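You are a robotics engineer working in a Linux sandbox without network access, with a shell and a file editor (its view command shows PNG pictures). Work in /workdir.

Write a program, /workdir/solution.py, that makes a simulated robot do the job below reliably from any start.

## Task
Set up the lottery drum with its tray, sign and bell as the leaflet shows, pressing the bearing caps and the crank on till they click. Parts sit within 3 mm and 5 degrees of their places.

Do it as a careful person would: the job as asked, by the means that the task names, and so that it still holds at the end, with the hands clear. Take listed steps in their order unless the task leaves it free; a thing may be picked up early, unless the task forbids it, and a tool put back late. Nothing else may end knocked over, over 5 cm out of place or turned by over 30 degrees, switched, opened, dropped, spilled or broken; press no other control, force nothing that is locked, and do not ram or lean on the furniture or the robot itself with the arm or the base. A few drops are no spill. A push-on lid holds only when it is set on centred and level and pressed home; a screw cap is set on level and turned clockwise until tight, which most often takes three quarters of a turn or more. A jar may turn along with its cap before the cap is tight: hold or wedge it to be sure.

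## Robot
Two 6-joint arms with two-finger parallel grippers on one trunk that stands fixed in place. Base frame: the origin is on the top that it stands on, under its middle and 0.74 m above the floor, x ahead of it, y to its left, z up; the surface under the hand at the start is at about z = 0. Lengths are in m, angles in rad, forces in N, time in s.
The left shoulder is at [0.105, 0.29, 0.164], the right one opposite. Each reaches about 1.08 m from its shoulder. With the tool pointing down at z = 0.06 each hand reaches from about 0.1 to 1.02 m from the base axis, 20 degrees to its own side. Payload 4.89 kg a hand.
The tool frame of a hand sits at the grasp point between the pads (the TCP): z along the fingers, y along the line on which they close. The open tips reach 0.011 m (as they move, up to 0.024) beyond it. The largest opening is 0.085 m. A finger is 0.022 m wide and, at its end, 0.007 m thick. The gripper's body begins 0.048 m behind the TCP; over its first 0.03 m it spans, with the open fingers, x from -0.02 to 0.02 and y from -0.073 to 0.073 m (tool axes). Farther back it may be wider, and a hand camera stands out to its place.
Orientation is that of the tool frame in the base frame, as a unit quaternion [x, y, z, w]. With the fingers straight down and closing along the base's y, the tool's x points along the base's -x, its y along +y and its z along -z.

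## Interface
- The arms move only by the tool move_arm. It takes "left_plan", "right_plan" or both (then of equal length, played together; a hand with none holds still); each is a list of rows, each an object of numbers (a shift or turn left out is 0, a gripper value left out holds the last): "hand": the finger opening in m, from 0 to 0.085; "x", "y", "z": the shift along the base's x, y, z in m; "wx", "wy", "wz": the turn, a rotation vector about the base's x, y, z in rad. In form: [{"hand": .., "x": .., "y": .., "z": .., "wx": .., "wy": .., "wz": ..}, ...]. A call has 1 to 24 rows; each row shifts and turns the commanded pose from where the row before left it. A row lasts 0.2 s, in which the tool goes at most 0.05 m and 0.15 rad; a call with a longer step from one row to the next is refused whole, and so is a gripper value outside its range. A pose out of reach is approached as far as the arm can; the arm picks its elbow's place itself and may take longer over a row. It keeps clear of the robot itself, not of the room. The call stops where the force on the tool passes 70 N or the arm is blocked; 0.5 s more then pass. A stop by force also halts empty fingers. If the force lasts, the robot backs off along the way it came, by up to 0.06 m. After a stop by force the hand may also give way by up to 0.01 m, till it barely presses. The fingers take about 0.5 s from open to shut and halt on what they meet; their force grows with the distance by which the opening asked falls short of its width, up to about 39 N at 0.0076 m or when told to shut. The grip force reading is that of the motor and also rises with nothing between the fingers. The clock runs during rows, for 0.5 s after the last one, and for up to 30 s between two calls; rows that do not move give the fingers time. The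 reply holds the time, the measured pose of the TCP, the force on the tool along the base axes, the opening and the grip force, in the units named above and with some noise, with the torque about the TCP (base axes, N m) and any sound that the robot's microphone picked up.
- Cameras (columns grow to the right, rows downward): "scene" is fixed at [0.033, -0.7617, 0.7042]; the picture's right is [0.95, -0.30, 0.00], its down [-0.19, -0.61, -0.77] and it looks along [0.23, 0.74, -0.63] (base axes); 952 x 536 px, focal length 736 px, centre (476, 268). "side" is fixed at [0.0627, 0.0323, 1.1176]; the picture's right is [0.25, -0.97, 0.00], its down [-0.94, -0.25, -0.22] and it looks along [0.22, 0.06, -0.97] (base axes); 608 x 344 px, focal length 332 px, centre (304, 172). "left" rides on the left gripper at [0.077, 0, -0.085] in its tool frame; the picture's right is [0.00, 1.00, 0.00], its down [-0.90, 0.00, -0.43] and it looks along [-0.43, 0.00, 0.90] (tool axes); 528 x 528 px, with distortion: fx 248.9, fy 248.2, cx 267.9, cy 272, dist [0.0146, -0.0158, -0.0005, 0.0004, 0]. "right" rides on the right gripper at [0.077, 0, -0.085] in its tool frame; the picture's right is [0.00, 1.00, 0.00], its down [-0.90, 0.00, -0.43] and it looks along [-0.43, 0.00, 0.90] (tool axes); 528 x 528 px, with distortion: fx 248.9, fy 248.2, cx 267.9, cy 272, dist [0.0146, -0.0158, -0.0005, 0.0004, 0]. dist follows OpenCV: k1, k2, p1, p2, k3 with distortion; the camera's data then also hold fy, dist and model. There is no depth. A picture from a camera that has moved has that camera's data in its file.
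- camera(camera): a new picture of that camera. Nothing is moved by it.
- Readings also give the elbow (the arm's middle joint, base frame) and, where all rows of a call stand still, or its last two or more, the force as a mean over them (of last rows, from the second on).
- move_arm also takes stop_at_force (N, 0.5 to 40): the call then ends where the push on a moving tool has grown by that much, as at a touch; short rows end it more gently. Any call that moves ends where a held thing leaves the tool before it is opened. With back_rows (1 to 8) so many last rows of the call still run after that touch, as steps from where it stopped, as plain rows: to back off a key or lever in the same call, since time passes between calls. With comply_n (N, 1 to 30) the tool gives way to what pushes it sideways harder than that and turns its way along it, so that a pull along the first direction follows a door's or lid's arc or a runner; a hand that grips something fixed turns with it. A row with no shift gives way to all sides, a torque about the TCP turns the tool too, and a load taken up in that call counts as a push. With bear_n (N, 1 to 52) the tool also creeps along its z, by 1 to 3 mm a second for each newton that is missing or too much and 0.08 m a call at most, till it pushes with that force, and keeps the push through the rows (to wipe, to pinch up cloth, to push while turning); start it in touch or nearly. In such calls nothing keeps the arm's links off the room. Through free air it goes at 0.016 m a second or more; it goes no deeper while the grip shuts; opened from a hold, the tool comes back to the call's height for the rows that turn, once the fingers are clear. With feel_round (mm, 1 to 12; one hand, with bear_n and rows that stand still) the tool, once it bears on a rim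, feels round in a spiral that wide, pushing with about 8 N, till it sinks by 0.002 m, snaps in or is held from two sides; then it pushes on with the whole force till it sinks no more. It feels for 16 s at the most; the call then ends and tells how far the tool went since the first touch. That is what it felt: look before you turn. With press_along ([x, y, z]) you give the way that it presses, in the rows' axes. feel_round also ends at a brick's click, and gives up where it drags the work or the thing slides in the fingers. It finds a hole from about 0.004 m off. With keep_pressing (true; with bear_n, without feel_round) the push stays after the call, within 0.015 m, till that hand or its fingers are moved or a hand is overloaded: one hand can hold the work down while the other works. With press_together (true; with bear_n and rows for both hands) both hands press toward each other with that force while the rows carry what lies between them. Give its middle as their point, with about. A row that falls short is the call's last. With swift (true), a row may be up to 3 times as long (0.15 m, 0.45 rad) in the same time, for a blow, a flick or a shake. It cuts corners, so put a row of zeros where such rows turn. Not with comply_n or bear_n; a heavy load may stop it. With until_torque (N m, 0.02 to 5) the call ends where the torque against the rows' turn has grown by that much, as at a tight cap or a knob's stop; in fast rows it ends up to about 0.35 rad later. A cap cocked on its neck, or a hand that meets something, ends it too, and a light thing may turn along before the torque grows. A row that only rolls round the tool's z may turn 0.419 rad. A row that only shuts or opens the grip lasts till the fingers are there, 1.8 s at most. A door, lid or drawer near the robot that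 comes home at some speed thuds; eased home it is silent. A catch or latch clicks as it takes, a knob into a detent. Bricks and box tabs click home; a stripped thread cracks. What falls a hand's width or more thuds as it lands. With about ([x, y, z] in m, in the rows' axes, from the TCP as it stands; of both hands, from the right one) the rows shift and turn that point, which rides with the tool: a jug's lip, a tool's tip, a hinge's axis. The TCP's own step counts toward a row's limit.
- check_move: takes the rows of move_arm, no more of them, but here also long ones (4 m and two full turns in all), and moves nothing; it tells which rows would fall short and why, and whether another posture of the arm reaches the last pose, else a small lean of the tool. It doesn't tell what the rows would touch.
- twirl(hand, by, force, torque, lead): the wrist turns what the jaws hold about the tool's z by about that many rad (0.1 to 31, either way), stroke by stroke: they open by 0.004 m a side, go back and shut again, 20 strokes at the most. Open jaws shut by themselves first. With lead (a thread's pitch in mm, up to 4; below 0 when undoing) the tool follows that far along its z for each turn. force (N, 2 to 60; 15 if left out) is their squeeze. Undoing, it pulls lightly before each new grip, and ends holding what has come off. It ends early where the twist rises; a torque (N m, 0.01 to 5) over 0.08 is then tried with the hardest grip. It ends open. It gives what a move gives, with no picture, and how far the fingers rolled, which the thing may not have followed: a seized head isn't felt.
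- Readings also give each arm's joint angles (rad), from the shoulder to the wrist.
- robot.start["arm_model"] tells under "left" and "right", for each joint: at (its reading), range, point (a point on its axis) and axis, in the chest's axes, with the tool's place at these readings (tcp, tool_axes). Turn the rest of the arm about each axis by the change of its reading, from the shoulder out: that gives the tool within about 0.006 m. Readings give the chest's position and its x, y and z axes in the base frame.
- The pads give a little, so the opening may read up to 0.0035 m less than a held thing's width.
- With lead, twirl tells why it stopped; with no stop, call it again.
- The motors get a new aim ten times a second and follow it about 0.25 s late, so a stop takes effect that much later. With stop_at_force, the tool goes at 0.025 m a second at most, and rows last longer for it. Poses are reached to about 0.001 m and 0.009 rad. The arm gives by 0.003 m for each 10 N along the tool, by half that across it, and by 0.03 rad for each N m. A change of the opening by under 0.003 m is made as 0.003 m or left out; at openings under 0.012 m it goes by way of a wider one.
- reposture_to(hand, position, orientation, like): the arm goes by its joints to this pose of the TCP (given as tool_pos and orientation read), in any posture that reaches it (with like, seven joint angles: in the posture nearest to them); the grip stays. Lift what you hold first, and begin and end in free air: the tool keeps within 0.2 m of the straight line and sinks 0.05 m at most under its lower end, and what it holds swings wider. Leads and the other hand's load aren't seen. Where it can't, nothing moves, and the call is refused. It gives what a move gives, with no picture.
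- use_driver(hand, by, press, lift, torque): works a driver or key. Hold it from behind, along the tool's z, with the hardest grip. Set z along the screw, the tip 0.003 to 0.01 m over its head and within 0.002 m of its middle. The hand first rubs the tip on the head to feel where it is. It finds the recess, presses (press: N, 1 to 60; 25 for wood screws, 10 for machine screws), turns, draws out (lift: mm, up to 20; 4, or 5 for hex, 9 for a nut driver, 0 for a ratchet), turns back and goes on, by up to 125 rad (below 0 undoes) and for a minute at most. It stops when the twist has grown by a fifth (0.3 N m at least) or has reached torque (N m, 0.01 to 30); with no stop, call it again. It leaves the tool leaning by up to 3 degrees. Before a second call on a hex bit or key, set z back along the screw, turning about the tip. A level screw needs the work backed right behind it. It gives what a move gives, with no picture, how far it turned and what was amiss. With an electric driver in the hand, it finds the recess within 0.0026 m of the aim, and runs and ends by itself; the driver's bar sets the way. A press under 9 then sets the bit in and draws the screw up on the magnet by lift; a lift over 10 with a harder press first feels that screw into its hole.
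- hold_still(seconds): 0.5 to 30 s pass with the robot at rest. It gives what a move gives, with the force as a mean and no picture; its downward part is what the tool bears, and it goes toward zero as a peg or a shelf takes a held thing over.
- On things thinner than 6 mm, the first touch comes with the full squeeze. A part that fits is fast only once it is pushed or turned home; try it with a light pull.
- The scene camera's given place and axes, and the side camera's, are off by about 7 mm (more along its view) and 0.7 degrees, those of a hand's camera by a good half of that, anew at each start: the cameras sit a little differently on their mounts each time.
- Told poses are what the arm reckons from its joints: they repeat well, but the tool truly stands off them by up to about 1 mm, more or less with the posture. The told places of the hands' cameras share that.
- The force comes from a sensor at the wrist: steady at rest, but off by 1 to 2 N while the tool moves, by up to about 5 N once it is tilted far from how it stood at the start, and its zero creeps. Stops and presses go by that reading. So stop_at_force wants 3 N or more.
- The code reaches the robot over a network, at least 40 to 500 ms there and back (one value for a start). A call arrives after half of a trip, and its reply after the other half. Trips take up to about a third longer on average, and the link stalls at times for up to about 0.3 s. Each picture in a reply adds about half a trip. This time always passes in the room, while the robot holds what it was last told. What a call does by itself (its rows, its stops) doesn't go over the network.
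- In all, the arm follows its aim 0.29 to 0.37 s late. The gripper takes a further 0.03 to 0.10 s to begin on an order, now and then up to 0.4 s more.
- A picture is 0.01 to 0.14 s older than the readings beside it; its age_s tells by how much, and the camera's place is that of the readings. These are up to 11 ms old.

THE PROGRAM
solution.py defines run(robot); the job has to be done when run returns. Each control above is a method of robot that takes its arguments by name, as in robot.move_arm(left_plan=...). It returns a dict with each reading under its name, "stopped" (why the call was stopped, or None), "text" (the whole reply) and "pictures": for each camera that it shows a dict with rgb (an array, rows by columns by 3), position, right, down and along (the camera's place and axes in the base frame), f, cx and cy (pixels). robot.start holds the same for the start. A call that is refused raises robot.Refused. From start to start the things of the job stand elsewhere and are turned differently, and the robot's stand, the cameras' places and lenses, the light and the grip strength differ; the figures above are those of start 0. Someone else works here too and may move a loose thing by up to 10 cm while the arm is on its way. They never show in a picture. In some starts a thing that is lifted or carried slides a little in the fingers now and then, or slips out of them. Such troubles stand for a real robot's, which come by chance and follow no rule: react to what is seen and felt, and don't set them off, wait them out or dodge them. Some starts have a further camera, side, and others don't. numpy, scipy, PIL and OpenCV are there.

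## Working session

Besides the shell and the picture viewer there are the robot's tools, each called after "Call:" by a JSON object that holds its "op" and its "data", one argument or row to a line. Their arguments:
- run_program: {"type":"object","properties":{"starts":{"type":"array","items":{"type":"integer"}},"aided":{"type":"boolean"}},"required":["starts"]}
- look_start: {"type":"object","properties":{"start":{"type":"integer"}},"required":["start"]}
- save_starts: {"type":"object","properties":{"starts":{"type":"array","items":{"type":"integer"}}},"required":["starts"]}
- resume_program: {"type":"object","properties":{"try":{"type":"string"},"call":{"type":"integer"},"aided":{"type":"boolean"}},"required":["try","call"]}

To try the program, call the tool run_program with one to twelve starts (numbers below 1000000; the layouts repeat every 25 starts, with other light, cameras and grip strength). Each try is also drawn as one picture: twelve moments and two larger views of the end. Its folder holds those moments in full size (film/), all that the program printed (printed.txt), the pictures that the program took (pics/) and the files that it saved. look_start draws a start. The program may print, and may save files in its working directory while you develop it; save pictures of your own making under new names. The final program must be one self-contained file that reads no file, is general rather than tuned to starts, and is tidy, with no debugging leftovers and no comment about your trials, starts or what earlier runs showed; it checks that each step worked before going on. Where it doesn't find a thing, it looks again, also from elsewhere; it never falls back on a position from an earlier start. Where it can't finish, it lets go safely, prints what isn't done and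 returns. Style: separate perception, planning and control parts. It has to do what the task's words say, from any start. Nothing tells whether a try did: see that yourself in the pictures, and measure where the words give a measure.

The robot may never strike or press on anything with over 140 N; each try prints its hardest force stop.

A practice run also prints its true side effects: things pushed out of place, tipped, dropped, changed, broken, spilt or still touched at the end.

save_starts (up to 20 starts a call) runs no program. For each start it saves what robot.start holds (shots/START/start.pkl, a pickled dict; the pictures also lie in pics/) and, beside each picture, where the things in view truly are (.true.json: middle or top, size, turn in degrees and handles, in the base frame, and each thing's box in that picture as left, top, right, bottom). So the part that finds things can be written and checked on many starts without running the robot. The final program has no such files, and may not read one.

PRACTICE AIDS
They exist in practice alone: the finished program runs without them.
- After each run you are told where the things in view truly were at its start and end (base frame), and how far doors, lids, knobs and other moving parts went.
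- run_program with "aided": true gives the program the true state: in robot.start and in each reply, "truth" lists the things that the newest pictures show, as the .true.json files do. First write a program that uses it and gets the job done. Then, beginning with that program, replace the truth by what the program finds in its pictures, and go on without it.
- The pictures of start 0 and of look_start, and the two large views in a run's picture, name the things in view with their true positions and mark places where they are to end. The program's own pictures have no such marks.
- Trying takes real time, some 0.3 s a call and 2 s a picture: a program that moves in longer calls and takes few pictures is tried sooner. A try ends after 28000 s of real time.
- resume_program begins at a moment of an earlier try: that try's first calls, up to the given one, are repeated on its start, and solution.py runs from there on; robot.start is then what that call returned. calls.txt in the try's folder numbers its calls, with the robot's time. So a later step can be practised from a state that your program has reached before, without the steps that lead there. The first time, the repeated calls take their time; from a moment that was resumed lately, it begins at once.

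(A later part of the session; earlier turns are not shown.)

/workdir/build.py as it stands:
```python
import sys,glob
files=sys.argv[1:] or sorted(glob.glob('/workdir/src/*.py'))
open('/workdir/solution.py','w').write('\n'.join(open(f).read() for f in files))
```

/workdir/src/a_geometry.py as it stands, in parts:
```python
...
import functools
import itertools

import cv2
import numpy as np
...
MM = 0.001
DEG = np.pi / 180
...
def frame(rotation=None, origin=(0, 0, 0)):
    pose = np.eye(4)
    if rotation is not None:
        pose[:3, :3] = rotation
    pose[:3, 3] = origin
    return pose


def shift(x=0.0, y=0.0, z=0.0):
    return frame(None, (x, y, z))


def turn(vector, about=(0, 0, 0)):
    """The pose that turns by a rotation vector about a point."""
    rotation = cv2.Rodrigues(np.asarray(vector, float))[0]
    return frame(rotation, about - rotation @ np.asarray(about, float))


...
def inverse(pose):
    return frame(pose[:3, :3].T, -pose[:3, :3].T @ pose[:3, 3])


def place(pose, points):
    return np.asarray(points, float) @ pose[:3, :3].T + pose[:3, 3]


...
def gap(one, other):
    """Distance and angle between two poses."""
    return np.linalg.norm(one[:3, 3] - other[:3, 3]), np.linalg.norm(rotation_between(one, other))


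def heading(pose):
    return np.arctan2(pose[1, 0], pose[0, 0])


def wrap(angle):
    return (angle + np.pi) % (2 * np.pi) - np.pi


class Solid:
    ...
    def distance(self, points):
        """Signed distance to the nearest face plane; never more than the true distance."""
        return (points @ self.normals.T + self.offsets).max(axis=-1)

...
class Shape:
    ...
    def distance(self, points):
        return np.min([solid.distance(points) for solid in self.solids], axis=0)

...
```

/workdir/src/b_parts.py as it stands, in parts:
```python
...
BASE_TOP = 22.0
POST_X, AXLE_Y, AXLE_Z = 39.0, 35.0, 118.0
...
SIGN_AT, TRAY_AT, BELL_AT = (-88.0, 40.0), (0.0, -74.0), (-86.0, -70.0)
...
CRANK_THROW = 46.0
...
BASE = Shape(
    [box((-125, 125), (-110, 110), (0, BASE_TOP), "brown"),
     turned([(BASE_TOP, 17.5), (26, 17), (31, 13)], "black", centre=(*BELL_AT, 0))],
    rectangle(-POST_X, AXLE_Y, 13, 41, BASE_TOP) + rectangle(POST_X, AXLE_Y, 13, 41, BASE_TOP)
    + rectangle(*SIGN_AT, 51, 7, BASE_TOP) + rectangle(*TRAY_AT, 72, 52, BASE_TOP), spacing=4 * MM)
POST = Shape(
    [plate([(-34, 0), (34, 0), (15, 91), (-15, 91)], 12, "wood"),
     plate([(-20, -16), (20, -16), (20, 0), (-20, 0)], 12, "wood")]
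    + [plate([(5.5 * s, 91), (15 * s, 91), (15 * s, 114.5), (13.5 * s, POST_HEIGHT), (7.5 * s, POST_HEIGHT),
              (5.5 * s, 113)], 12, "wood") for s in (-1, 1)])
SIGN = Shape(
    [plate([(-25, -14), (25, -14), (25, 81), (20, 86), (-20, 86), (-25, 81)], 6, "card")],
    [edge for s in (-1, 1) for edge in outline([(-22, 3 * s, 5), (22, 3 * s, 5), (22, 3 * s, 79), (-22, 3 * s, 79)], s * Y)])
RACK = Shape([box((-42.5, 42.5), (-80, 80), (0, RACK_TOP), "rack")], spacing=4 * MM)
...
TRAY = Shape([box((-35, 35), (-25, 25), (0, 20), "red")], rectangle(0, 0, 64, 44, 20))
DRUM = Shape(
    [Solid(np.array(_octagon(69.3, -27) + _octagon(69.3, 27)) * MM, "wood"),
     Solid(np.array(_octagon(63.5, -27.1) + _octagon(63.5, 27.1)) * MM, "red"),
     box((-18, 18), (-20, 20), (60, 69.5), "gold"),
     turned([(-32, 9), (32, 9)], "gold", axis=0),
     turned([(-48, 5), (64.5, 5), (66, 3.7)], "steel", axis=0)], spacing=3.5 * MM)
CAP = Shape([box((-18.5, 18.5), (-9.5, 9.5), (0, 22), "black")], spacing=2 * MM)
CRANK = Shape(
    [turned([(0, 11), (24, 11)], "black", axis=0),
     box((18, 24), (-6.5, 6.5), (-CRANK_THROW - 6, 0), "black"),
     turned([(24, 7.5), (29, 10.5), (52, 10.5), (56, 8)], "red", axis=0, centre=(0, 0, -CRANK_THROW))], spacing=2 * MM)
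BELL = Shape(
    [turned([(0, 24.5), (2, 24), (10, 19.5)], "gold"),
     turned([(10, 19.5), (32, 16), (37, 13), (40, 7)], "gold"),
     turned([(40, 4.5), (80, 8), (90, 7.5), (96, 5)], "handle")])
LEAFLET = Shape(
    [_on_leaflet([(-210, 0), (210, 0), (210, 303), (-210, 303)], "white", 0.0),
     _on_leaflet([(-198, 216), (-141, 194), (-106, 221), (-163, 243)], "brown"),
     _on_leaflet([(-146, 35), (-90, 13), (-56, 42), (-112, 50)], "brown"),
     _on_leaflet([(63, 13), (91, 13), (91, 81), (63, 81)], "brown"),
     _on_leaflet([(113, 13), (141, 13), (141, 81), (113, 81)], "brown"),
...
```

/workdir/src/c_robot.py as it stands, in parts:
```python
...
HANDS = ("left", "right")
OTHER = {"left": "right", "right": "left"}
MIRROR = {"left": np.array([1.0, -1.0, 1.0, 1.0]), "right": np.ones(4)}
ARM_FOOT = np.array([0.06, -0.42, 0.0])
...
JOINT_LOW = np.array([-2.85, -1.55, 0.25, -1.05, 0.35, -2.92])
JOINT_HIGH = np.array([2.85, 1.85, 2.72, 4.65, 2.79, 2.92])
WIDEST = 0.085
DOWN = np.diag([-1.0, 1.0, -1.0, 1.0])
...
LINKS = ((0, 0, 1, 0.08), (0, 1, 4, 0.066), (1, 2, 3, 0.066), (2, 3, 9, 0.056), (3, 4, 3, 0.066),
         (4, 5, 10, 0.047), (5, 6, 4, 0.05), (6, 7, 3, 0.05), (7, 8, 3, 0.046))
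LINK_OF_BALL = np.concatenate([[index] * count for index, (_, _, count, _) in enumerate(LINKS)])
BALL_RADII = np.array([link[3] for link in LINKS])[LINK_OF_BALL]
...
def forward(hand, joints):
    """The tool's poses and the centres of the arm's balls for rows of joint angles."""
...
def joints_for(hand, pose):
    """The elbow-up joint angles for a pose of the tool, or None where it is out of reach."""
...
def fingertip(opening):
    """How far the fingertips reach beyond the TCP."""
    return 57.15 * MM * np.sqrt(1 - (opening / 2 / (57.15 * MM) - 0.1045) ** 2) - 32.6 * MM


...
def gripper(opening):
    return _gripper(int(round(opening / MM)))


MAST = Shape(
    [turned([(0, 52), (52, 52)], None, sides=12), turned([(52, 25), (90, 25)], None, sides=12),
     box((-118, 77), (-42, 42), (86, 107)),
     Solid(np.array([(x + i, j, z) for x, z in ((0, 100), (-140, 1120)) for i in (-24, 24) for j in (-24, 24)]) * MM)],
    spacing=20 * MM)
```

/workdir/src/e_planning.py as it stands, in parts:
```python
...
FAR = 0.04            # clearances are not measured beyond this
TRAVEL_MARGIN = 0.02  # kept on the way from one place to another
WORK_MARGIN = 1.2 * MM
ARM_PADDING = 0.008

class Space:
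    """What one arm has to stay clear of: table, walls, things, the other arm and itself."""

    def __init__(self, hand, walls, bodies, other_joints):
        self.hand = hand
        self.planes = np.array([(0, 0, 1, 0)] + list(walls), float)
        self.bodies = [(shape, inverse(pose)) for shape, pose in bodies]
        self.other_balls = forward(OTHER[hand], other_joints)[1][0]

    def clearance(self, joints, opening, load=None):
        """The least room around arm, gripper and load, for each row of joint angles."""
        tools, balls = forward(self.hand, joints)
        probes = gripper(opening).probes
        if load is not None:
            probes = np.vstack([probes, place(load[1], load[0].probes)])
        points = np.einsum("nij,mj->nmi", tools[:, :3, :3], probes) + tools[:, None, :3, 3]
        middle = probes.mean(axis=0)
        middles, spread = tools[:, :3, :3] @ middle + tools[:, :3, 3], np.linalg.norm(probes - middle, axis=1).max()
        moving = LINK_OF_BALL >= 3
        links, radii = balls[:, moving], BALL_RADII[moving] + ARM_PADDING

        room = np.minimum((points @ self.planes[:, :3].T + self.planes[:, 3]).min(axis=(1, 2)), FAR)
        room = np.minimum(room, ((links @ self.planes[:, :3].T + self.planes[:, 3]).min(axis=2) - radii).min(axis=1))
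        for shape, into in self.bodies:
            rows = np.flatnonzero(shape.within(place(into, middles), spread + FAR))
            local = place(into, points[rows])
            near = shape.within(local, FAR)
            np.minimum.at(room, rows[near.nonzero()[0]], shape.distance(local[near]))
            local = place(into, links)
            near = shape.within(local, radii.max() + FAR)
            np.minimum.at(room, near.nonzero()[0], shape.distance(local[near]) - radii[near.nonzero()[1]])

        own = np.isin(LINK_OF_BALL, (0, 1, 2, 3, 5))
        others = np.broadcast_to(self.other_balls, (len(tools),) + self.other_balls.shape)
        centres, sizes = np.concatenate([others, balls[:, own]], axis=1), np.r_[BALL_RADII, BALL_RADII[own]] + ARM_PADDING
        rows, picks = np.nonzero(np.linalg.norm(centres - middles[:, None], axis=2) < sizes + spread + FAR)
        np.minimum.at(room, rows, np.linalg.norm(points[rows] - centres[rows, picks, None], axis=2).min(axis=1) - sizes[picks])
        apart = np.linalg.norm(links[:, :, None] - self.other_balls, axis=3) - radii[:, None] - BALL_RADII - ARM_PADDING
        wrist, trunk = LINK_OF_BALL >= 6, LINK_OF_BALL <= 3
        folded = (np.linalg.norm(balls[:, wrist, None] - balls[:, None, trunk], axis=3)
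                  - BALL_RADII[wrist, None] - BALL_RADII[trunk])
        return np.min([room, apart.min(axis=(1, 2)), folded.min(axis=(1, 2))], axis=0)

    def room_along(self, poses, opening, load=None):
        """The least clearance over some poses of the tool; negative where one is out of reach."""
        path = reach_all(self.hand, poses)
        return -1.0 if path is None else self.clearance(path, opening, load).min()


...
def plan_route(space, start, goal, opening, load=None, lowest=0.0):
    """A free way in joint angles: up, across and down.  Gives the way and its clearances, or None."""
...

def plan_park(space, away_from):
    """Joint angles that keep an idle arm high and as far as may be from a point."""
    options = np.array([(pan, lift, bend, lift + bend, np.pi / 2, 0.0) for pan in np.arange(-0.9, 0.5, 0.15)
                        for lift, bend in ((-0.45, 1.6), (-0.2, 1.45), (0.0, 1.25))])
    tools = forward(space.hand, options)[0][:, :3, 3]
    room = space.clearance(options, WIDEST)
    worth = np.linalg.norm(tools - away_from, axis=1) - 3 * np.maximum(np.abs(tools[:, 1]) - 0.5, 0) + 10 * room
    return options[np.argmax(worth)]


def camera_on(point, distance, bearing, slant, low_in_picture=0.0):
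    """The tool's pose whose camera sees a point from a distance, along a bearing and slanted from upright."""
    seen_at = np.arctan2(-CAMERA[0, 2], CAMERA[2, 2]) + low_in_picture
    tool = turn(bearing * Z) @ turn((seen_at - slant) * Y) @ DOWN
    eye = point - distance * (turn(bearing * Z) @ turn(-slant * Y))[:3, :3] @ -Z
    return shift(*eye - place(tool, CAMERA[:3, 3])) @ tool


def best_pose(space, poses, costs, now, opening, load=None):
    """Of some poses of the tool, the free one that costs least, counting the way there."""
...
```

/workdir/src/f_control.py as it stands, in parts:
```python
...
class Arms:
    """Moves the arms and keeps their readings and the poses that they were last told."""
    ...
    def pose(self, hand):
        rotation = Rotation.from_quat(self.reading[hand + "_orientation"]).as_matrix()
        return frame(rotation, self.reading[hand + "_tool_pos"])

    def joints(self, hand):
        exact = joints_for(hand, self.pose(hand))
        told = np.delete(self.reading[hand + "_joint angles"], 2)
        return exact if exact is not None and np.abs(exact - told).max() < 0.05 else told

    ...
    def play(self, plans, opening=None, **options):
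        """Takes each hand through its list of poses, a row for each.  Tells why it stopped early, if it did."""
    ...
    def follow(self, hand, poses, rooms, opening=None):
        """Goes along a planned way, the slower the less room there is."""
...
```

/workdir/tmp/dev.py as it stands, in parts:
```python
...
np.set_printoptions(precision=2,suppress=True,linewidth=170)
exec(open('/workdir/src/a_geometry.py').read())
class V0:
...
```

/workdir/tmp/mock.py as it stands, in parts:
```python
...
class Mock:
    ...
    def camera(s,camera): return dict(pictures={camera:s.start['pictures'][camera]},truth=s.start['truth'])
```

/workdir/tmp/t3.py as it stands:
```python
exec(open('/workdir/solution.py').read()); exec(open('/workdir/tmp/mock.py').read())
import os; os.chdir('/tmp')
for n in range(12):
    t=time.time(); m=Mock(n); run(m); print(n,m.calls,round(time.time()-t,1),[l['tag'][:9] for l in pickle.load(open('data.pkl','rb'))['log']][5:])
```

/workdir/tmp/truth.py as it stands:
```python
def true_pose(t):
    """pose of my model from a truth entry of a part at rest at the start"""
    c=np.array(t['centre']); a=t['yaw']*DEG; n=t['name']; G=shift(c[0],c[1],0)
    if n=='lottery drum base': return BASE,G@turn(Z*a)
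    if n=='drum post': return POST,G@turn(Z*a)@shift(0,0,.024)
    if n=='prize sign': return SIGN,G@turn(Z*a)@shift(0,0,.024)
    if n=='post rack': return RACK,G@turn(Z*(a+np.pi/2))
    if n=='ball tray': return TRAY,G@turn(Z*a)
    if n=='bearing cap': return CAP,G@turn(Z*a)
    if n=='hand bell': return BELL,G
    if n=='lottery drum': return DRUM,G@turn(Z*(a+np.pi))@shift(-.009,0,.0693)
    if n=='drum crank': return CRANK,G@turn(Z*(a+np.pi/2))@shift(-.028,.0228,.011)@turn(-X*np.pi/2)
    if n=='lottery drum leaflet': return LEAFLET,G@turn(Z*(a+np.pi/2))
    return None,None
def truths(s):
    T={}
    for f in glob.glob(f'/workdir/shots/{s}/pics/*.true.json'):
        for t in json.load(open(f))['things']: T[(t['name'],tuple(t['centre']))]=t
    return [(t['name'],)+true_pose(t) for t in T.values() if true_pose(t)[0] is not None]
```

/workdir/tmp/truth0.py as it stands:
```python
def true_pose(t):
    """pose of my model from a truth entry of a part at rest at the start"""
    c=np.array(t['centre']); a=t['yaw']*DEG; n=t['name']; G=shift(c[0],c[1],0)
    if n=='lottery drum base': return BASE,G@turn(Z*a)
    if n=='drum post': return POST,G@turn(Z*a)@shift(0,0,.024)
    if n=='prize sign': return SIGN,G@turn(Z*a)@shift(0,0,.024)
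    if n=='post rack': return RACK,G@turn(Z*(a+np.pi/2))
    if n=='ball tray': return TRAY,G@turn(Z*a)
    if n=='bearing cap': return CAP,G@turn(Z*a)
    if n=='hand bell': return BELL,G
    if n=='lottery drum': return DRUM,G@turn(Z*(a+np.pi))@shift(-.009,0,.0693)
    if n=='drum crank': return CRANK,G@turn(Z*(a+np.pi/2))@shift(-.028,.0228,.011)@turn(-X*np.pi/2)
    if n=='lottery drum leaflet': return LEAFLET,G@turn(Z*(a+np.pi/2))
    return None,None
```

```bash
cd /workdir && python - <<'EOF'
s=open('src/a_geometry.py').read()
s=s.replace("import itertools\n","import itertools\nfrom collections import namedtuple\n",1)
s=s.replace('''def wrap(angle):''','''def slant(pose):
    """How far a pose's z axis is from pointing straight down."""
    return np.arccos(np.clip(-pose[2, 2], -1, 1))


def wrap(angle):''')
open('src/a_geometry.py','w').write(s)
EOF
cat >> src/b_parts.py <<'EOF'

# A grip: the point between the pads, the line on which they close, the width there (mm), how far the
# fingertips may go beyond the point (mm, best first), and what the grip costs compared with the best one.
Grip = namedtuple("Grip", "point axis width depths cost")
# A kind of part: its shape, its grips, the turns that leave it looking the same, and the poses it can rest in.
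Kind = namedtuple("Kind", "shape grips twins rests")


def _resting(shape, *turns):
    """The poses of a shape lying on z = 0, middle over the origin, after each of some turns."""
    poses = [turn(np.array(vector) * DEG) for vector in turns]
    return [shift(*-place(pose, shape.centre)[:2], -place(pose, shape.corners)[:, 2].min()) @ pose for pose in poses]


SAME, HALF_TURN = np.eye(4), turn(np.pi * Z)
KINDS = {
    "base": Kind(BASE, [], [SAME], [SAME]),
    "leaflet": Kind(LEAFLET, [], [SAME], [SAME]),
    "rack": Kind(RACK, [], [SAME, HALF_TURN], [SAME]),
    "post": Kind(POST, [Grip((0, 0, 94), Y, 12, (20,), 0), Grip((0, 0, 100), X, 30, (8, 4, 1), 0.5)],
                 [SAME, HALF_TURN], _resting(POST, (90, 0, 0))),
    "sign": Kind(SIGN, [Grip((0, 0, 64), Y, 6, (18,), 0), Grip((0, 0, 66), X, 50, (10, 2, -3, -6), 0.5)],
                 [SAME, HALF_TURN], _resting(SIGN, (90, 0, 0))),
    "tray": Kind(TRAY, [Grip((0, 0, 13), Y, 50, (4, 0), 0), Grip((0, 0, 13), X, 70, (4, 0), 0.4)],
                 [SAME, HALF_TURN], _resting(TRAY, (0, 0, 0), (180, 0, 0), (90, 0, 0), (0, 90, 0))),
    "drum": Kind(DRUM, [Grip((0, 0, 0), X, 54, (-31, -38), 0)],
                 [SAME], _resting(DRUM, *[(45 * k, 0, 0) for k in range(8)])),
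    "cap": Kind(CAP, [Grip((0, y, 13), X, 37, (7, 3), abs(y) / 20) for y in (0, -4, 4)] + [Grip((0, 0, 13), Y, 19, (7, 3), 1)],
                [SAME, HALF_TURN], _resting(CAP, (0, 0, 0), (90, 0, 0), (180, 0, 0), (0, 90, 0))),
    "crank": Kind(CRANK, [Grip((42, 0, -CRANK_THROW), Z, 21, (7, 4, 2), 0)],
                  [SAME], _resting(CRANK, (-90, 0, 0), (90, 0, 0))),
    "bell": Kind(BELL, [Grip((0, 0, 78), np.array([np.cos(a), np.sin(a), 0]), 16, (16, 6, 0), 0) for a in np.arange(6) * 30 * DEG],
                 [turn(a * Z) for a in np.arange(12) * 30 * DEG], _resting(BELL, (0, 0, 0), (101.5, 0, 0))),
}


def _seat(x, y, z, quarter_turns=0):
    return shift(x * MM, y * MM, z * MM) @ turn(quarter_turns * 90 * DEG * Z)


# The leaflet's steps in order: each part, its kind, and its place on the base.
STEPS = {
    "post 1": ("post", _seat(-POST_X, AXLE_Y, BASE_TOP, 1)),
    "post 2": ("post", _seat(POST_X, AXLE_Y, BASE_TOP, 1)),
    "tray": ("tray", _seat(*TRAY_AT, BASE_TOP - 6)),
    "drum": ("drum", _seat(0, AXLE_Y, AXLE_Z)),
    "cap 1": ("cap", _seat(-POST_X, AXLE_Y, 126, 1)),
    "cap 2": ("cap", _seat(POST_X, AXLE_Y, 126, 1)),
    "crank": ("crank", _seat(50, AXLE_Y, AXLE_Z)),
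    "sign": ("sign", _seat(*SIGN_AT, BASE_TOP)),
    "bell": ("bell", _seat(*BELL_AT, BASE_TOP)),
}
EOF
cat >> src/e_planning.py <<'EOF'


Grasp = namedtuple("Grasp", "tool width cost")
Carry = namedtuple("Carry", "hand grasp opening target cost")
STEEPEST = 56 * DEG


def grasps_of(grips):
    """All the tool's poses in a part's own frame that its grips allow."""
    grasps = []
    for grip in grips:
        first = Z if abs(grip.axis[2]) < 0.5 else X
        for roll, closing in itertools.product(np.arange(24) * 15 * DEG, (grip.axis, -grip.axis)):
            along = turn(roll * grip.axis)[:3, :3] @ first
            for rank, depth in enumerate(grip.depths):
                origin = np.array(grip.point) * MM + (depth * MM - fingertip(grip.width * MM)) * along
                tool = frame(np.c_[np.cross(closing, along), closing, along], origin)
                grasps.append(Grasp(tool, grip.width * MM, grip.cost + 0.25 * rank))
    return grasps


def backed_off(tool, distance):
    return tool @ shift(z=-distance)


def strain(joints):
    """A cost that grows as joints come near their limits."""
    spare = np.minimum(joints - JOINT_LOW, JOINT_HIGH - joints)
    return np.maximum(1 - spare / 0.25, 0).sum()


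def grasp_room(space, shape, pose, grasp, opening):
    """The clearance of a hand that comes to a part and shuts on it, or lets go of it and leaves."""
    tool = pose @ grasp.tool
    if shape.distance(place(grasp.tool, gripper(opening).probes)).min() < 2.5 * MM:
        return -1.0
    room = space.room_along([tool, shift(z=0.015) @ tool, shift(z=0.04) @ tool], grasp.width)
    if room > WORK_MARGIN:
        room = min(room, space.room_along([backed_off(tool, back) for back in (0, 0.02, 0.04, 0.06)], opening))
    return room


def plan_carry(spaces, kind, pose, targets, grasps=None):
    """The best hand, grasp and target for taking a part from its pose to one of the targets, or None."""
    options = []
    for grasp in grasps or grasps_of(kind.grips):
        pick = pose @ grasp.tool
        if slant(pick) > STEEPEST:
            continue
        for hand, space in spaces.items():
            start = joints_for(hand, pick)
            for target in targets if start is not None else []:
                put = target @ grasp.tool
                end = joints_for(hand, put) if slant(put) < STEEPEST else None
                if end is not None:
                    cost = (grasp.cost + slant(pick) + slant(put) + 0.3 * (strain(start) + strain(end))
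                            + 0.08 * np.abs(end - start).max() + 0.6 * abs(pick[1, 3] - ARM_FOOT[1] * MIRROR[hand][1]))
                    options += [Carry(hand, grasp, min(grasp.width + spare, WIDEST), target, cost + extra)
                                for spare, extra in ((0.02, 0), (0.011, 0.3))]
    best = None
    for option in sorted(options, key=lambda option: option.cost):
        if best is not None and option.cost > best.cost:
            break
        space, room = spaces[option.hand], FAR
        for where, opening in ((pose, option.opening), (option.target, min(option.opening, option.grasp.width + 0.011))):
            room = min(room, grasp_room(space, kind.shape, where, option.grasp, opening)) if room > WORK_MARGIN else room
        cost = option.cost + 1.2 * max(1 - room / (7 * MM), 0)
        if room > WORK_MARGIN and (best is None or cost < best.cost):
            best = option._replace(cost=cost)
    return best
EOF
cat > tmp/t4.py <<'EOF'
exec(open('/workdir/tmp/dev.py').read())
for f in 'b_parts c_robot e_planning'.split(): exec(open(f'/workdir/src/{f}.py').read())
exec(open('tmp/truth.py').read())
NAMES={'lottery drum base':'base','drum post':'post','prize sign':'sign','post rack':'rack','ball tray':'tray','bearing cap':'cap','hand bell':'bell','lottery drum':'drum','drum crank':'crank','lottery drum leaflet':'leaflet'}
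def world(s):
    W={}
    for n,sh,P in truths(s):
        k=NAMES[n]; nm=k
        if k in('post','cap'): nm=k+(' 2' if k+' 1' in W else ' 1')
        W[nm]=(k,P)
    return W
def spaces(W,without,wall=0.60):
    L=W['leaflet'][1]; walls=[np.r_[-L[:3,0],L[:3,0]@L[:3,3]+0.10],np.r_[-L[:3,1],L[:3,1]@L[:3,3]+wall]]
    bodies=[(KINDS[k].shape,P) for n,(k,P) in W.items() if n not in without]+[(MAST,SAME)]
    out={}
    for h in HANDS:
        o=OTHER[h]; q=plan_park(Space(o,walls,bodies,np.array([-0.9,0,1.25,1.25,1.57,0])),W['base'][1][:3,3])
        out[h]=Space(h,walls,bodies+[(gripper(WIDEST),forward(o,q)[0][0])],q)
    return out
if __name__=='__main__':
  for s in range(12):
    W=world(s); B=W['base'][1]; print('start',s,B[:2,3],round(heading(B)/DEG))
    for n,(k,seat) in STEPS.items():
        if n not in W: print('   missing',n); continue
        K=KINDS[k]; t=time.time(); T=[B@seat@tw for tw in K.twins]
        if k=='crank': T=[W[n][1]]
        c=plan_carry(spaces(W,[n]),K,W[n][1],T)
        if c is None: print('   ',n,W[n][1][:2,3],'NONE',round(time.time()-t,1))
        elif c.cost>1.3: print('   ',n,W[n][1][:2,3],c.hand,round(c.cost,2),'w',c.grasp.width,c.opening,'slants',round(slant(W[n][1]@c.grasp.tool)/DEG),round(slant(c.target@c.grasp.tool)/DEG),round(time.time()-t,1))
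        W[n]=(k,B@seat)
EOF
python tmp/t4.py
```

```text
start 0 [0.41 0.01] -82
    cap 1 [0.18 0.06] left 1.69 w 0.037 0.056999999999999995 slants 15 15 3.7
    cap 2 [0.27 0.34] left 1.73 w 0.037 0.056999999999999995 slants 15 15 2.0
start 1 [ 0.34 -0.02] 87
    cap 1 [0.13 0.18] right 2.53 w 0.037 0.056999999999999995 slants 30 30 2.3
    cap 2 [0.47 0.35] right 2.01 w 0.037 0.056999999999999995 slants 15 15 3.2
    crank [ 0.29 -0.22] left 1.41 w 0.021 0.041 slants 0 0 0.2
start 2 [0.3  0.07] -91
    tray [0.07 0.22] NONE 0.7
    cap 1 [0.19 0.34] NONE 0.9
    cap 2 [0.3  0.46] right 1.99 w 0.037 0.056999999999999995 slants 15 15 0.9
start 3 [ 0.24 -0.05] 176
    tray [0.23 0.41] right 2.29 w 0.07 0.085 slants 15 15 0.6
    cap 1 [0.14 0.24] left 3.48 w 0.037 0.056999999999999995 slants 45 45 2.0
    cap 2 [0.1  0.14] left 1.72 w 0.037 0.056999999999999995 slants 15 15 1.4
    crank [ 0.21 -0.21] NONE 0.3
start 4 [ 0.37 -0.  ] -77
    tray [0.09 0.04] left 1.93 w 0.07 0.085 slants 15 15 1.1
    cap 1 [0.06 0.16] left 2.5 w 0.037 0.056999999999999995 slants 30 30 2.6
    cap 2 [ 0.23 -0.05] left 1.68 w 0.037 0.056999999999999995 slants 15 15 3.1
    crank [ 0.22 -0.17] right 1.66 w 0.021 0.041 slants 15 15 0.3
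start 5 [0.4  0.22] -97
    cap 1 [0.38 0.49] left 1.57 w 0.037 0.056999999999999995 slants 15 15 1.2
    cap 2 [0.27 0.39] left 1.73 w 0.037 0.056999999999999995 slants 15 15 1.2
start 6 [ 0.25 -0.02] -168
    cap 1 [0.55 0.3 ] left 1.72 w 0.037 0.056999999999999995 slants 15 15 1.5
    cap 2 [0.33 0.2 ] left 1.65 w 0.037 0.056999999999999995 slants 15 15 2.2
    crank [ 0.23 -0.2 ] right 3.02 w 0.021 0.032 slants 30 30 0.2
start 7 [0.28 0.03] -82
    tray [0.17 0.24] left 2.14 w 0.07 0.085 slants 15 15 0.9
    cap 1 [0.09 0.02] left 2.49 w 0.037 0.056999999999999995 slants 30 30 2.9
    cap 2 [0.32 0.48] left 1.61 w 0.037 0.056999999999999995 slants 15 15 0.7
start 8 [0.28 0.07] -159
    tray [0.21 0.33] left 2.7 w 0.05 0.07 slants 30 30 1.1
    cap 1 [0.39 0.54] left 1.67 w 0.037 0.056999999999999995 slants 15 15 1.5
    cap 2 [0.2  0.25] left 1.81 w 0.037 0.056999999999999995 slants 15 15 1.3
start 9 [ 0.2  -0.06] 73
    cap 1 [0.27 0.12] left 1.88 w 0.037 0.056999999999999995 slants 15 15 2.5
    cap 2 [0.24 0.25] right 1.88 w 0.037 0.056999999999999995 slants 15 15 1.4
    crank [ 0.23 -0.24] right 3.09 w 0.021 0.032 slants 30 30 0.2
    bell [ 0.15 -0.35] right 1.42 w 0.016 0.036000000000000004 slants 30 30 5.7
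start 10 [ 0.3 -0. ] -13
    tray [0.15 0.18] right 1.74 w 0.05 0.07 slants 15 15 0.6
    cap 1 [0.06 0.12] NONE 2.3
    cap 2 [0.25 0.35] right 1.91 w 0.037 0.056999999999999995 slants 15 15 1.0
    crank [ 0.24 -0.22] right 1.77 w 0.021 0.041 slants 15 15 0.3
start 11 [0.33 0.02] -179
    cap 1 [0.15 0.11] left 1.61 w 0.037 0.056999999999999995 slants 15 15 1.8
    cap 2 [0.45 0.19] left 1.67 w 0.037 0.056999999999999995 slants 15 15 2.5
```

```bash
cd /workdir && cat > tmp/t5.py <<'EOF'
__name__='x'
exec(open('/workdir/tmp/t4.py').read())
for s,n in((2,'tray'),(2,'cap 1'),(3,'crank'),(10,'cap 1'),(3,'cap 1'),(6,'crank'),(9,'crank')):
    W=world(s); k,P=W[n]; K=KINDS[k]; print(s,n,P[:2,3],round(heading(P)/DEG),'leaflet',W['leaflet'][1][:2,3],round(heading(W['leaflet'][1])/DEG))
    for h in HANDS:
      o=OTHER[h]
      for pan in(-0.9,-0.3,0.3,0.9):
        L=W['leaflet'][1]; walls=[np.r_[-L[:3,0],L[:3,0]@L[:3,3]+0.10],np.r_[-L[:3,1],L[:3,1]@L[:3,3]+0.60]]
        bodies=[(KINDS[k].shape,P) for m,(k,P) in W.items() if m!=n]+[(MAST,SAME)]
        q=np.array([pan,0.0,1.1,1.1,1.57,0])
        sp=Space(h,walls,bodies+[(gripper(WIDEST),forward(o,q)[0][0])],q); res=[]
        for g in grasps_of(K.grips):
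            if slant(P@g.tool)>STEEPEST: continue
            if joints_for(h,P@g.tool) is None: continue
            res.append((round(slant(P@g.tool)/DEG),round(g.width*1000),round(1000*grasp_room(sp,K.shape,P,g,min(WIDEST,g.width+0.014)),1)))
        ok=sorted(r for r in res if r[2]>1.2)
        print('   ',h,pan,len(res),len(ok),[tuple(map(float,r)) for r in ok[:4]],max([r[2] for r in res],default=None))
EOF
python tmp/t5.py
```

```text
2 tray [0.07 0.22] -83 leaflet [0.62 0.06] 10
    left -0.9 16 0 [] 1.1
    left -0.3 16 0 [] 1.1
    left 0.3 16 0 [] 1.1
    left 0.9 16 0 [] 1.1
    right -0.9 54 10 [(0.0, 50.0, 9.0), (0.0, 50.0, 13.0), (0.0, 70.0, 8.5), (0.0, 70.0, 8.5)] 13.0
    right -0.3 54 0 [] -10.3
    right 0.3 54 2 [(45.0, 70.0, 2.3), (45.0, 70.0, 5.1)] 5.1
    right 0.9 54 14 [(0.0, 50.0, 9.0), (0.0, 50.0, 13.0), (0.0, 70.0, 9.0), (0.0, 70.0, 9.0)] 13.0
2 cap 1 [0.19 0.34] -29 leaflet [0.62 0.06] 10
    left -0.9 8 6 [(30.0, 19.0, 1.3), (30.0, 19.0, 1.3), (30.0, 19.0, 4.8), (30.0, 19.0, 4.8)] 4.8
    left -0.3 8 6 [(30.0, 19.0, 1.3), (30.0, 19.0, 1.3), (30.0, 19.0, 4.8), (30.0, 19.0, 4.8)] 4.8
    left 0.3 8 6 [(30.0, 19.0, 1.3), (30.0, 19.0, 1.3), (30.0, 19.0, 4.8), (30.0, 19.0, 4.8)] 4.8
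    left 0.9 8 6 [(30.0, 19.0, 1.3), (30.0, 19.0, 1.3), (30.0, 19.0, 4.8), (30.0, 19.0, 4.8)] 4.8
    right -0.9 61 0 [] -18.7
    right -0.3 61 6 [(30.0, 19.0, 1.3), (30.0, 19.0, 1.3), (30.0, 19.0, 4.1), (30.0, 19.0, 4.8)] 4.8
    right 0.3 61 10 [(15.0, 19.0, 3.3), (15.0, 19.0, 3.3), (15.0, 19.0, 7.2), (15.0, 19.0, 7.2)] 7.2
    right 0.9 61 21 [(15.0, 19.0, 3.3), (15.0, 19.0, 3.3), (15.0, 19.0, 4.1), (15.0, 19.0, 4.1)] 7.2
3 crank [ 0.21 -0.21] -88 leaflet [0.56 0.05] 7
    left -0.9 39 0 [] -16.5
    left -0.3 39 0 [] -32.4
    left 0.3 39 12 [(0.0, 21.0, 4.0), (0.0, 21.0, 4.0), (0.0, 21.0, 7.0), (0.0, 21.0, 7.0)] 9.0
    left 0.9 39 12 [(0.0, 21.0, 4.0), (0.0, 21.0, 4.0), (0.0, 21.0, 7.0), (0.0, 21.0, 7.0)] 9.0
    right -0.9 12 0 [] -1000.0
    right -0.3 12 0 [] -1000.0
    right 0.3 12 0 [] -1000.0
    right 0.9 12 0 [] -1000.0
10 cap 1 [0.06 0.12] -55 leaflet [ 0.58 -0.03] 7
    left -0.9 56 0 [] -9.2
    left -0.3 56 0 [] -9.2
    left 0.3 56 0 [] -9.2
    left 0.9 56 0 [] -9.2
    right -0.9 112 30 [(15.0, 37.0, 3.3), (15.0, 37.0, 3.3), (15.0, 37.0, 3.3), (15.0, 37.0, 3.3)] 7.2
    right -0.3 112 6 [(15.0, 37.0, 1.5), (15.0, 37.0, 1.5), (15.0, 37.0, 2.6), (15.0, 37.0, 2.6)] 3.1
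    right 0.3 112 27 [(15.0, 37.0, 3.3), (15.0, 37.0, 3.3), (15.0, 37.0, 3.3), (15.0, 37.0, 3.3)] 7.2
    right 0.9 112 26 [(15.0, 37.0, 3.3), (15.0, 37.0, 3.3), (15.0, 37.0, 3.3), (15.0, 37.0, 3.3)] 7.2
3 cap 1 [0.14 0.24] 124 leaflet [0.56 0.05] 7
    left -0.9 16 2 [(45.0, 37.0, 3.0), (45.0, 37.0, 3.0)] 3.0
    left -0.3 16 2 [(45.0, 37.0, 3.0), (45.0, 37.0, 3.0)] 3.0
    left 0.3 16 2 [(45.0, 37.0, 3.0), (45.0, 37.0, 3.0)] 3.0
    left 0.9 16 2 [(45.0, 37.0, 3.0), (45.0, 37.0, 3.0)] 3.0
    right -0.9 112 0 [] -0.5
    right -0.3 112 0 [] -1.7
    right 0.3 112 14 [(0.0, 19.0, 1.9), (0.0, 19.0, 2.0), (15.0, 37.0, 3.3), (15.0, 37.0, 3.3)] 7.2
    right 0.9 112 42 [(0.0, 19.0, 6.0), (0.0, 19.0, 6.0), (0.0, 19.0, 10.0), (0.0, 19.0, 10.0)] 10.0
6 crank [ 0.23 -0.2 ] -68 leaflet [0.59 0.  ] -1
    left -0.9 21 0 [] -16.6
    left -0.3 21 0 [] -2.7
    left 0.3 21 6 [(0.0, 21.0, 4.0), (0.0, 21.0, 7.0), (0.0, 21.0, 9.0), (15.0, 21.0, 1.3)] 9.0
    left 0.9 21 6 [(0.0, 21.0, 4.0), (0.0, 21.0, 6.4), (0.0, 21.0, 6.6), (15.0, 21.0, 1.3)] 6.6
    right -0.9 12 0 [] -1000.0
    right -0.3 12 0 [] -1000.0
    right 0.3 12 0 [] -1000.0
    right 0.9 12 0 [] -1000.0
9 crank [ 0.23 -0.24] -82 leaflet [ 0.62 -0.1 ] -6
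    left -0.9 29 0 [] -54.9
    left -0.3 29 0 [] -26.5
    left 0.3 29 12 [(0.0, 21.0, 4.0), (0.0, 21.0, 4.0), (0.0, 21.0, 7.0), (0.0, 21.0, 7.0)] 9.0
    left 0.9 29 12 [(0.0, 21.0, 3.0), (0.0, 21.0, 3.0), (0.0, 21.0, 3.7), (0.0, 21.0, 3.7)] 6.2
    right -0.9 12 0 [] -1000.0
    right -0.3 12 0 [] -1000.0
    right 0.3 12 0 [] -1000.0
    right 0.9 12 0 [] -1000.0
```

```bash
cd /workdir && python - <<'EOF'
s=open('src/e_planning.py').read()
a=s.index('class Space:'); b=s.index('    def clearance(')
s=s[:a]+'''class Space:
    """What one arm has to stay clear of: table, walls, things, itself and, if its joints are given, the other arm."""

    def __init__(self, hand, walls=(), bodies=(), other_joints=None, other_opening=WIDEST, other_load=None):
        self.hand = hand
        self.planes = np.array([(0, 0, 1, 0)] + list(walls), float)
        tools, balls = forward(OTHER[hand], np.zeros(6) if other_joints is None else other_joints)
        counted = LINK_OF_BALL <= (1 if other_joints is None else len(LINKS))
        self.other_balls, self.other_radii = balls[0, counted], BALL_RADII[counted]
        bodies = list(bodies)
        if other_joints is not None:
            bodies.append((gripper(other_opening), tools[0]))
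        if other_load is not None:
            bodies.append((other_load[0], tools[0] @ other_load[1]))
        self.bodies = [(shape, inverse(pose)) for shape, pose in bodies]

'''+s[b:]
s=s.replace("centres, sizes = np.concatenate([others, balls[:, own]], axis=1), np.r_[BALL_RADII, BALL_RADII[own]] + ARM_PADDING",
"centres = np.concatenate([others, balls[:, own]], axis=1)\n        sizes = np.r_[self.other_radii, BALL_RADII[own]] + ARM_PADDING")
s=s.replace("- radii[:, None] - BALL_RADII - ARM_PADDING","- radii[:, None] - self.other_radii")
a=s.index('def plan_park('); b=s.index('def camera_on(')
s=s[:a]+'''def parks(space):
    """Free joint angles, high over the table, where an arm can wait."""
    options = np.array([(pan, lift, bend, lift + bend, np.pi / 2, 0.0)
                        for lift, bend in ((-0.25, 1.4), (0.0, 1.05)) for pan in (-0.85, -0.45, 0.0, 0.45, 0.95)])
    return options[space.clearance(options, WIDEST) > TRAVEL_MARGIN]


def plan_park(hand, options, work, opening):
    """Of the other arm's options, the first that leaves this hand's work most room; and that room."""
    best = None, -1.0
    for option in options:
        room = Space(hand, other_joints=option).clearance(work, opening, table=False).min()
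        if room > best[1] + 3 * MM:
            best = option, room
        if room >= FAR:
            break
    return best


'''+s[b:]
s=s.replace("def clearance(self, joints, opening, load=None):","def clearance(self, joints, opening, load=None, table=True):")
s=s.replace('''        room = np.minimum((points @ self.planes[:, :3].T + self.planes[:, 3]).min(axis=(1, 2)), FAR)
        room = np.minimum(room, ((links @ self.planes[:, :3].T + self.planes[:, 3]).min(axis=2) - radii).min(axis=1))
''','''        room = np.full(len(tools), FAR)
        for plane in self.planes[0 if table else 1:]:
            room = np.min([room, (points @ plane[:3] + plane[3]).min(axis=1),
                           (links @ plane[:3] + plane[3] - radii).min(axis=1)], axis=0)
''')
a=s.index('def plan_carry(')
s=s[:a]+'''def work_of(hand, *tools):
    """The joint angles at and over some poses of the tool, which the other arm has to leave free."""
    poses = [shift(z=up) @ tool for tool in tools for up in (0, 0.06, 0.13, 0.2)]
    return np.array([joints for joints in (joints_for(hand, pose) for pose in poses) if joints is not None])


def plan_carry(spaces, kind, pose, targets, grasps=None):
    """The best hand, grasp and target for taking a part from its pose to one of the targets, or None."""
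    grasps, options = grasps or grasps_of(kind.grips), []
    for grasp, hand in itertools.product(grasps, spaces):
        pick = pose @ grasp.tool
        start = joints_for(hand, pick) if slant(pick) < STEEPEST else None
        for target in targets if start is not None else []:
            put = target @ grasp.tool
            end = joints_for(hand, put) if slant(put) < STEEPEST else None
            if end is not None:
                cost = (grasp.cost + slant(pick) + slant(put) + 0.3 * (strain(start) + strain(end))
                        + 0.08 * np.abs(end - start).max() + 0.6 * abs(pick[1, 3] - ARM_FOOT[1] * MIRROR[hand][1]))
                options += [Carry(hand, grasp, min(grasp.width + spare, WIDEST), target, cost + extra)
                            for spare, extra in ((0.02, 0), (RELEASE_GAP, 0.3))]
    waiting = {hand: parks(space) for hand, space in spaces.items()}
    known, best = {}, None

    def room_at(where, option, opening):
        key = (option.hand, id(where), id(option.grasp), opening)
        if key not in known:
            known[key] = grasp_room(spaces[option.hand], kind.shape, where, option.grasp, opening)
        return known[key]

    for option in sorted(options, key=lambda option: option.cost):
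        if best is not None and option.cost > best.cost - 0.15:
            break
        room = room_at(option.target, option, min(option.grasp.width + RELEASE_GAP, WIDEST))
        if room > WORK_MARGIN:
            room = min(room, room_at(pose, option, option.opening))
        cost = option.cost + 1.2 * max(1 - room / (6 * MM), 0)
        if room > WORK_MARGIN and (best is None or cost < best.cost):
            work = work_of(option.hand, pose @ option.grasp.tool, option.target @ option.grasp.tool)
            room = plan_park(option.hand, waiting[OTHER[option.hand]], work, option.opening)[1]
            cost += 1.0 - room / FAR
            if room > 5 * MM and (best is None or cost < best.cost):
                best = option._replace(cost=cost)
    return best
'''
s=s.replace("STEEPEST = 56 * DEG","STEEPEST = 56 * DEG\nRELEASE_GAP = 0.011")
open('src/e_planning.py','w').write(s)
s=open('src/b_parts.py').read()
s=s.replace("[turn(a * Z) for a in np.arange(12) * 30 * DEG]","[turn(a * Z) for a in np.arange(4) * 90 * DEG]")
open('src/b_parts.py','w').write(s)
s=open('tmp/t4.py').read()
a=s.index("    out={}"); b=s.index("if __name__")
s=s[:a]+"    return {h:Space(h,walls,bodies) for h in HANDS}\n"+s[b:]
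open('tmp/t4.py','w').write(s)
EOF
python tmp/t4.py
```

```text
start 0 [0.41 0.01] -82
    cap 1 [0.18 0.06] left 1.6 w 0.037 0.056999999999999995 slants 15 15 0.8
    cap 2 [0.27 0.34] left 1.63 w 0.037 0.056999999999999995 slants 15 15 0.5
start 1 [ 0.34 -0.02] 87
    cap 1 [0.13 0.18] right 1.75 w 0.037 0.056999999999999995 slants 15 15 0.5
    cap 2 [0.47 0.35] right 2.56 w 0.037 0.056999999999999995 slants 15 15 1.0
start 2 [0.3  0.07] -91
    tray [0.07 0.22] NONE 1.9
    cap 1 [0.19 0.34] NONE 0.6
    cap 2 [0.3  0.46] right 1.89 w 0.037 0.056999999999999995 slants 15 15 0.3
start 3 [ 0.24 -0.05] 176
    tray [0.23 0.41] right 2.17 w 0.07 0.085 slants 15 15 0.3
    cap 1 [0.14 0.24] right 2.27 w 0.037 0.056999999999999995 slants 15 15 0.8
    cap 2 [0.1  0.14] left 1.63 w 0.037 0.056999999999999995 slants 15 15 0.5
start 4 [ 0.37 -0.  ] -77
    tray [0.09 0.04] left 1.81 w 0.07 0.085 slants 15 15 0.7
    cap 1 [0.06 0.16] left 2.4 w 0.037 0.056999999999999995 slants 30 30 1.3
    cap 2 [ 0.23 -0.05] left 1.59 w 0.037 0.056999999999999995 slants 15 15 0.7
start 5 [0.4  0.22] -97
    cap 1 [0.38 0.49] left 1.48 w 0.037 0.056999999999999995 slants 15 15 0.2
    cap 2 [0.27 0.39] left 1.86 w 0.037 0.056999999999999995 slants 15 15 0.5
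start 6 [ 0.25 -0.02] -168
    cap 1 [0.55 0.3 ] left 1.67 w 0.037 0.056999999999999995 slants 15 15 0.4
    cap 2 [0.33 0.2 ] left 1.55 w 0.037 0.056999999999999995 slants 15 15 0.4
start 7 [0.28 0.03] -82
    cap 1 [0.09 0.02] left 2.39 w 0.037 0.056999999999999995 slants 30 30 1.4
    cap 2 [0.32 0.48] left 1.52 w 0.037 0.056999999999999995 slants 15 15 0.2
start 8 [0.28 0.07] -159
    tray [0.21 0.33] right 2.02 w 0.05 0.07 slants 15 15 0.6
    cap 1 [0.39 0.54] left 1.58 w 0.037 0.056999999999999995 slants 15 15 0.4
    cap 2 [0.2  0.25] left 1.72 w 0.037 0.056999999999999995 slants 15 15 0.5
start 9 [ 0.2  -0.06] 73
    cap 1 [0.27 0.12] left 1.52 w 0.037 0.056999999999999995 slants 15 15 0.5
    cap 2 [0.24 0.25] right 1.78 w 0.037 0.056999999999999995 slants 15 15 0.4
    bell [ 0.15 -0.35] left 1.77 w 0.016 0.036000000000000004 slants 15 15 5.1
start 10 [ 0.3 -0. ] -13
    cap 1 [0.06 0.12] right 1.94 w 0.037 0.056999999999999995 slants 15 15 0.7
    cap 2 [0.25 0.35] right 1.82 w 0.037 0.056999999999999995 slants 15 15 0.3
start 11 [0.33 0.02] -179
    cap 1 [0.15 0.11] left 1.52 w 0.037 0.056999999999999995 slants 15 15 0.4
    cap 2 [0.45 0.19] left 1.58 w 0.037 0.056999999999999995 slants 15 15 0.5
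```

```bash
cd /workdir && cat > tmp/collect.py <<'EOF'

import pickle
NAMES={'lottery drum base':'base','drum post':'post','prize sign':'sign','post rack':'rack','ball tray':'tray','bearing cap':'cap','hand bell':'bell','lottery drum':'drum','drum crank':'crank','lottery drum leaflet':'leaflet'}
def run(robot):
    arms=Arms(robot); T={}; log=[]
    def note(r):
        for t in r.get('truth') or []:
            if isinstance(t,dict) and 'centre' in t and true_pose(t)[0] is not None: T[(t['name'],tuple(np.round(t['centre'],2)))]=t
    note(robot.start)
    def rd(): return {k:v for k,v in arms.reading.items() if k not in('pictures','truth','arm_model')}
    def snap(h,tag):
        r=robot.camera(camera=h); note(r)
        log.append(dict(tag=tag,hand=h,pic=r['pictures'][h],read=rd()))
    def things(): return [(NAMES[t['name']],)+true_pose(t) for t in T.values()]
    def space(h,other=True,skip=None):
        L=[p for n,s,p in things() if 'leaflet' in n][0]
        walls=[np.r_[-L[:3,0],L[:3,0]@L[:3,3]+0.09],np.r_[-L[:3,1],L[:3,1]@L[:3,3]+0.58]]
        o=OTHER[h]
        return Space(h,walls,[(s,p) for n,s,p in things() if skip is None or gap(skip,p)[0]>1e-4]+[(MAST,np.eye(4))],arms.joints(o) if other else None,arms.opening(o))
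    def goto(h,q,lowest=0.2,w=WIDEST):
        r=plan_route(space(h),arms.joints(h),q,w,lowest=lowest)
        if r is None: print('no route',h); return False
        arms.follow(h,*r,opening=w); return True
    def make_way(h,tools):
        o=OTHER[h]; now=arms.joints(o); P=parks(space(o))
        P=list(P[np.argsort(np.abs(P-now).max(axis=1))])
        if arms.pose(o)[2,3]>0.4: P=[now]+P
        q,room=plan_park(h,P,np.vstack([work_of(h,*tools),arms.joints(h)]),WIDEST)
        if q is not None and q is not now: goto(o,q)
    def go_best(h,poses,costs):
        b=best_pose(space(h,False),poses,costs,arms.joints(h),WIDEST)
        if b is None: print('no pose',h); return False
        make_way(h,[b[0]])
        return goto(h,joints_for(h,b[0]))
    try:
        for h in HANDS: log.append(dict(tag='start',hand=h,pic=robot.start['pictures'][h],read=rd()))
        arms.play({h:[shift(z=(0.45-arms.aim[h][2,3])*k/6)@arms.aim[h] for k in range(1,7)] for h in HANDS})
        for h in HANDS: snap(h,'risen')
        goto('right',joints_for('right',shift(0.36,-0.14,0.42)@turn(-20*DEG*Y)@DOWN)); snap('right','ahead')
        B=[p for n,s,p in things() if 'base' in n][0]
        for h in('right','left'):
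            y=0.3 if h=='left' else -0.2
            P=[shift(x,y+dy,0.42)@DOWN for x in(0.26,0.3,0.34,0.38) for dy in(-0.05,0,0.05)]
            if go_best(h,P,[5*np.linalg.norm(p[:2,3]-(0.28,y)) for p in P]): snap(h,'over')
            P=[shift(B[0,3]+dx,B[1,3]+dy,0.27)@DOWN for dx in(-0.04,0,0.04,0.08) for dy in(-0.04,0,0.04)]
            if go_best(h,P,[5*np.linalg.norm(p[:2,3]-B[:2,3]) for p in P]):
                q=arms.joints(h)
                for roll in(0,-1.9,1.9):
                    q[5]=roll
                    if goto(h,q.copy()): snap(h,'cal')
        todo=[]
        for n,s,p in things():
            if n in('base','leaflet','rack') or n=='post' and any(t[0]=='post' for t in todo): continue
            c=plan_carry({h:space(h,False,p) for h in HANDS},KINDS[n],p,[p])
            if c is None: print('no grasp',n); continue
            todo.append((n,s,p,c))
        for n,s,p,c in sorted(todo,key=lambda t:t[3].hand):
            tool=backed_off(p@c.grasp.tool,0.06); make_way(c.hand,[tool])
            if goto(c.hand,joints_for(c.hand,tool),w=c.opening): snap(c.hand,n)
    except Trouble as e: print('TROUBLE',e)
    print(arms.reading['clock'])
    pickle.dump(dict(log=log,truth=list(T.values())),open('data.pkl','wb'))
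EOF
python build.py src/a*.py src/b*.py src/c*.py src/e*.py src/f*.py tmp/truth0.py tmp/collect.py; python tmp/t3.py
```

```text
no route left
94.3
0 27 3.3 ['over', 'cal', 'cal', 'cal', 'over', 'cal', 'cal', 'cal', 'post', 'sign', 'crank', 'drum', 'tray', 'bell', 'cap']
148.6
1 38 3.4 ['over', 'cal', 'cal', 'cal', 'over', 'cal', 'cal', 'cal', 'cap', 'crank', 'post', 'drum', 'tray', 'bell', 'sign', 'cap']
no grasp tray
no route right
107.3
2 29 6.2 ['over', 'cal', 'cal', 'cal', 'over', 'cal', 'cal', 'cal', 'post', 'bell', 'sign', 'crank', 'drum', 'cap']
no route left
no route right
no route left
no route right
135.10000000000002
3 35 11.2 ['over', 'cal', 'cal', 'cal', 'over', 'cal', 'cal', 'cal', 'bell', 'crank', 'drum', 'sign', 'cap', 'cap']
no route left
122.4
4 32 4.4 ['over', 'cal', 'cal', 'cal', 'over', 'cal', 'cal', 'cal', 'post', 'crank', 'drum', 'bell', 'sign', 'cap', 'cap']
133.50000000000003
5 35 2.1 ['over', 'cal', 'cal', 'cal', 'over', 'cal', 'cal', 'cal', 'post', 'tray', 'bell', 'sign', 'cap', 'drum', 'cap', 'crank']
no route left
125.00000000000001
6 34 7.5 ['over', 'cal', 'cal', 'cal', 'over', 'cal', 'cal', 'cal', 'post', 'bell', 'sign', 'cap', 'cap', 'crank', 'drum', 'tray']
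143.20000000000002
7 38 5.7 ['over', 'cal', 'cal', 'cal', 'over', 'cal', 'cal', 'cal', 'post', 'bell', 'sign', 'cap', 'cap', 'crank', 'drum', 'tray']
129.10000000000002
8 33 3.3 ['over', 'cal', 'cal', 'cal', 'over', 'cal', 'cal', 'cal', 'post', 'sign', 'cap', 'drum', 'tray', 'bell', 'cap', 'crank']
no route left
no route left
141.80000000000004
9 34 8.8 ['over', 'cal', 'cal', 'cal', 'over', 'cal', 'cal', 'cal', 'post', 'bell', 'sign', 'crank', 'drum', 'tray', 'cap']
no pose left
no grasp cap
no route left
156.7
10 37 11.2 ['over', 'cal', 'cal', 'cal', 'cal', 'cal', 'cal', 'post', 'drum', 'tray', 'bell', 'sign', 'cap']
125.30000000000001
11 35 3.9 ['over', 'cal', 'cal', 'cal', 'over', 'cal', 'cal', 'cal', 'post', 'bell', 'sign', 'cap', 'crank', 'drum', 'tray', 'cap']
```

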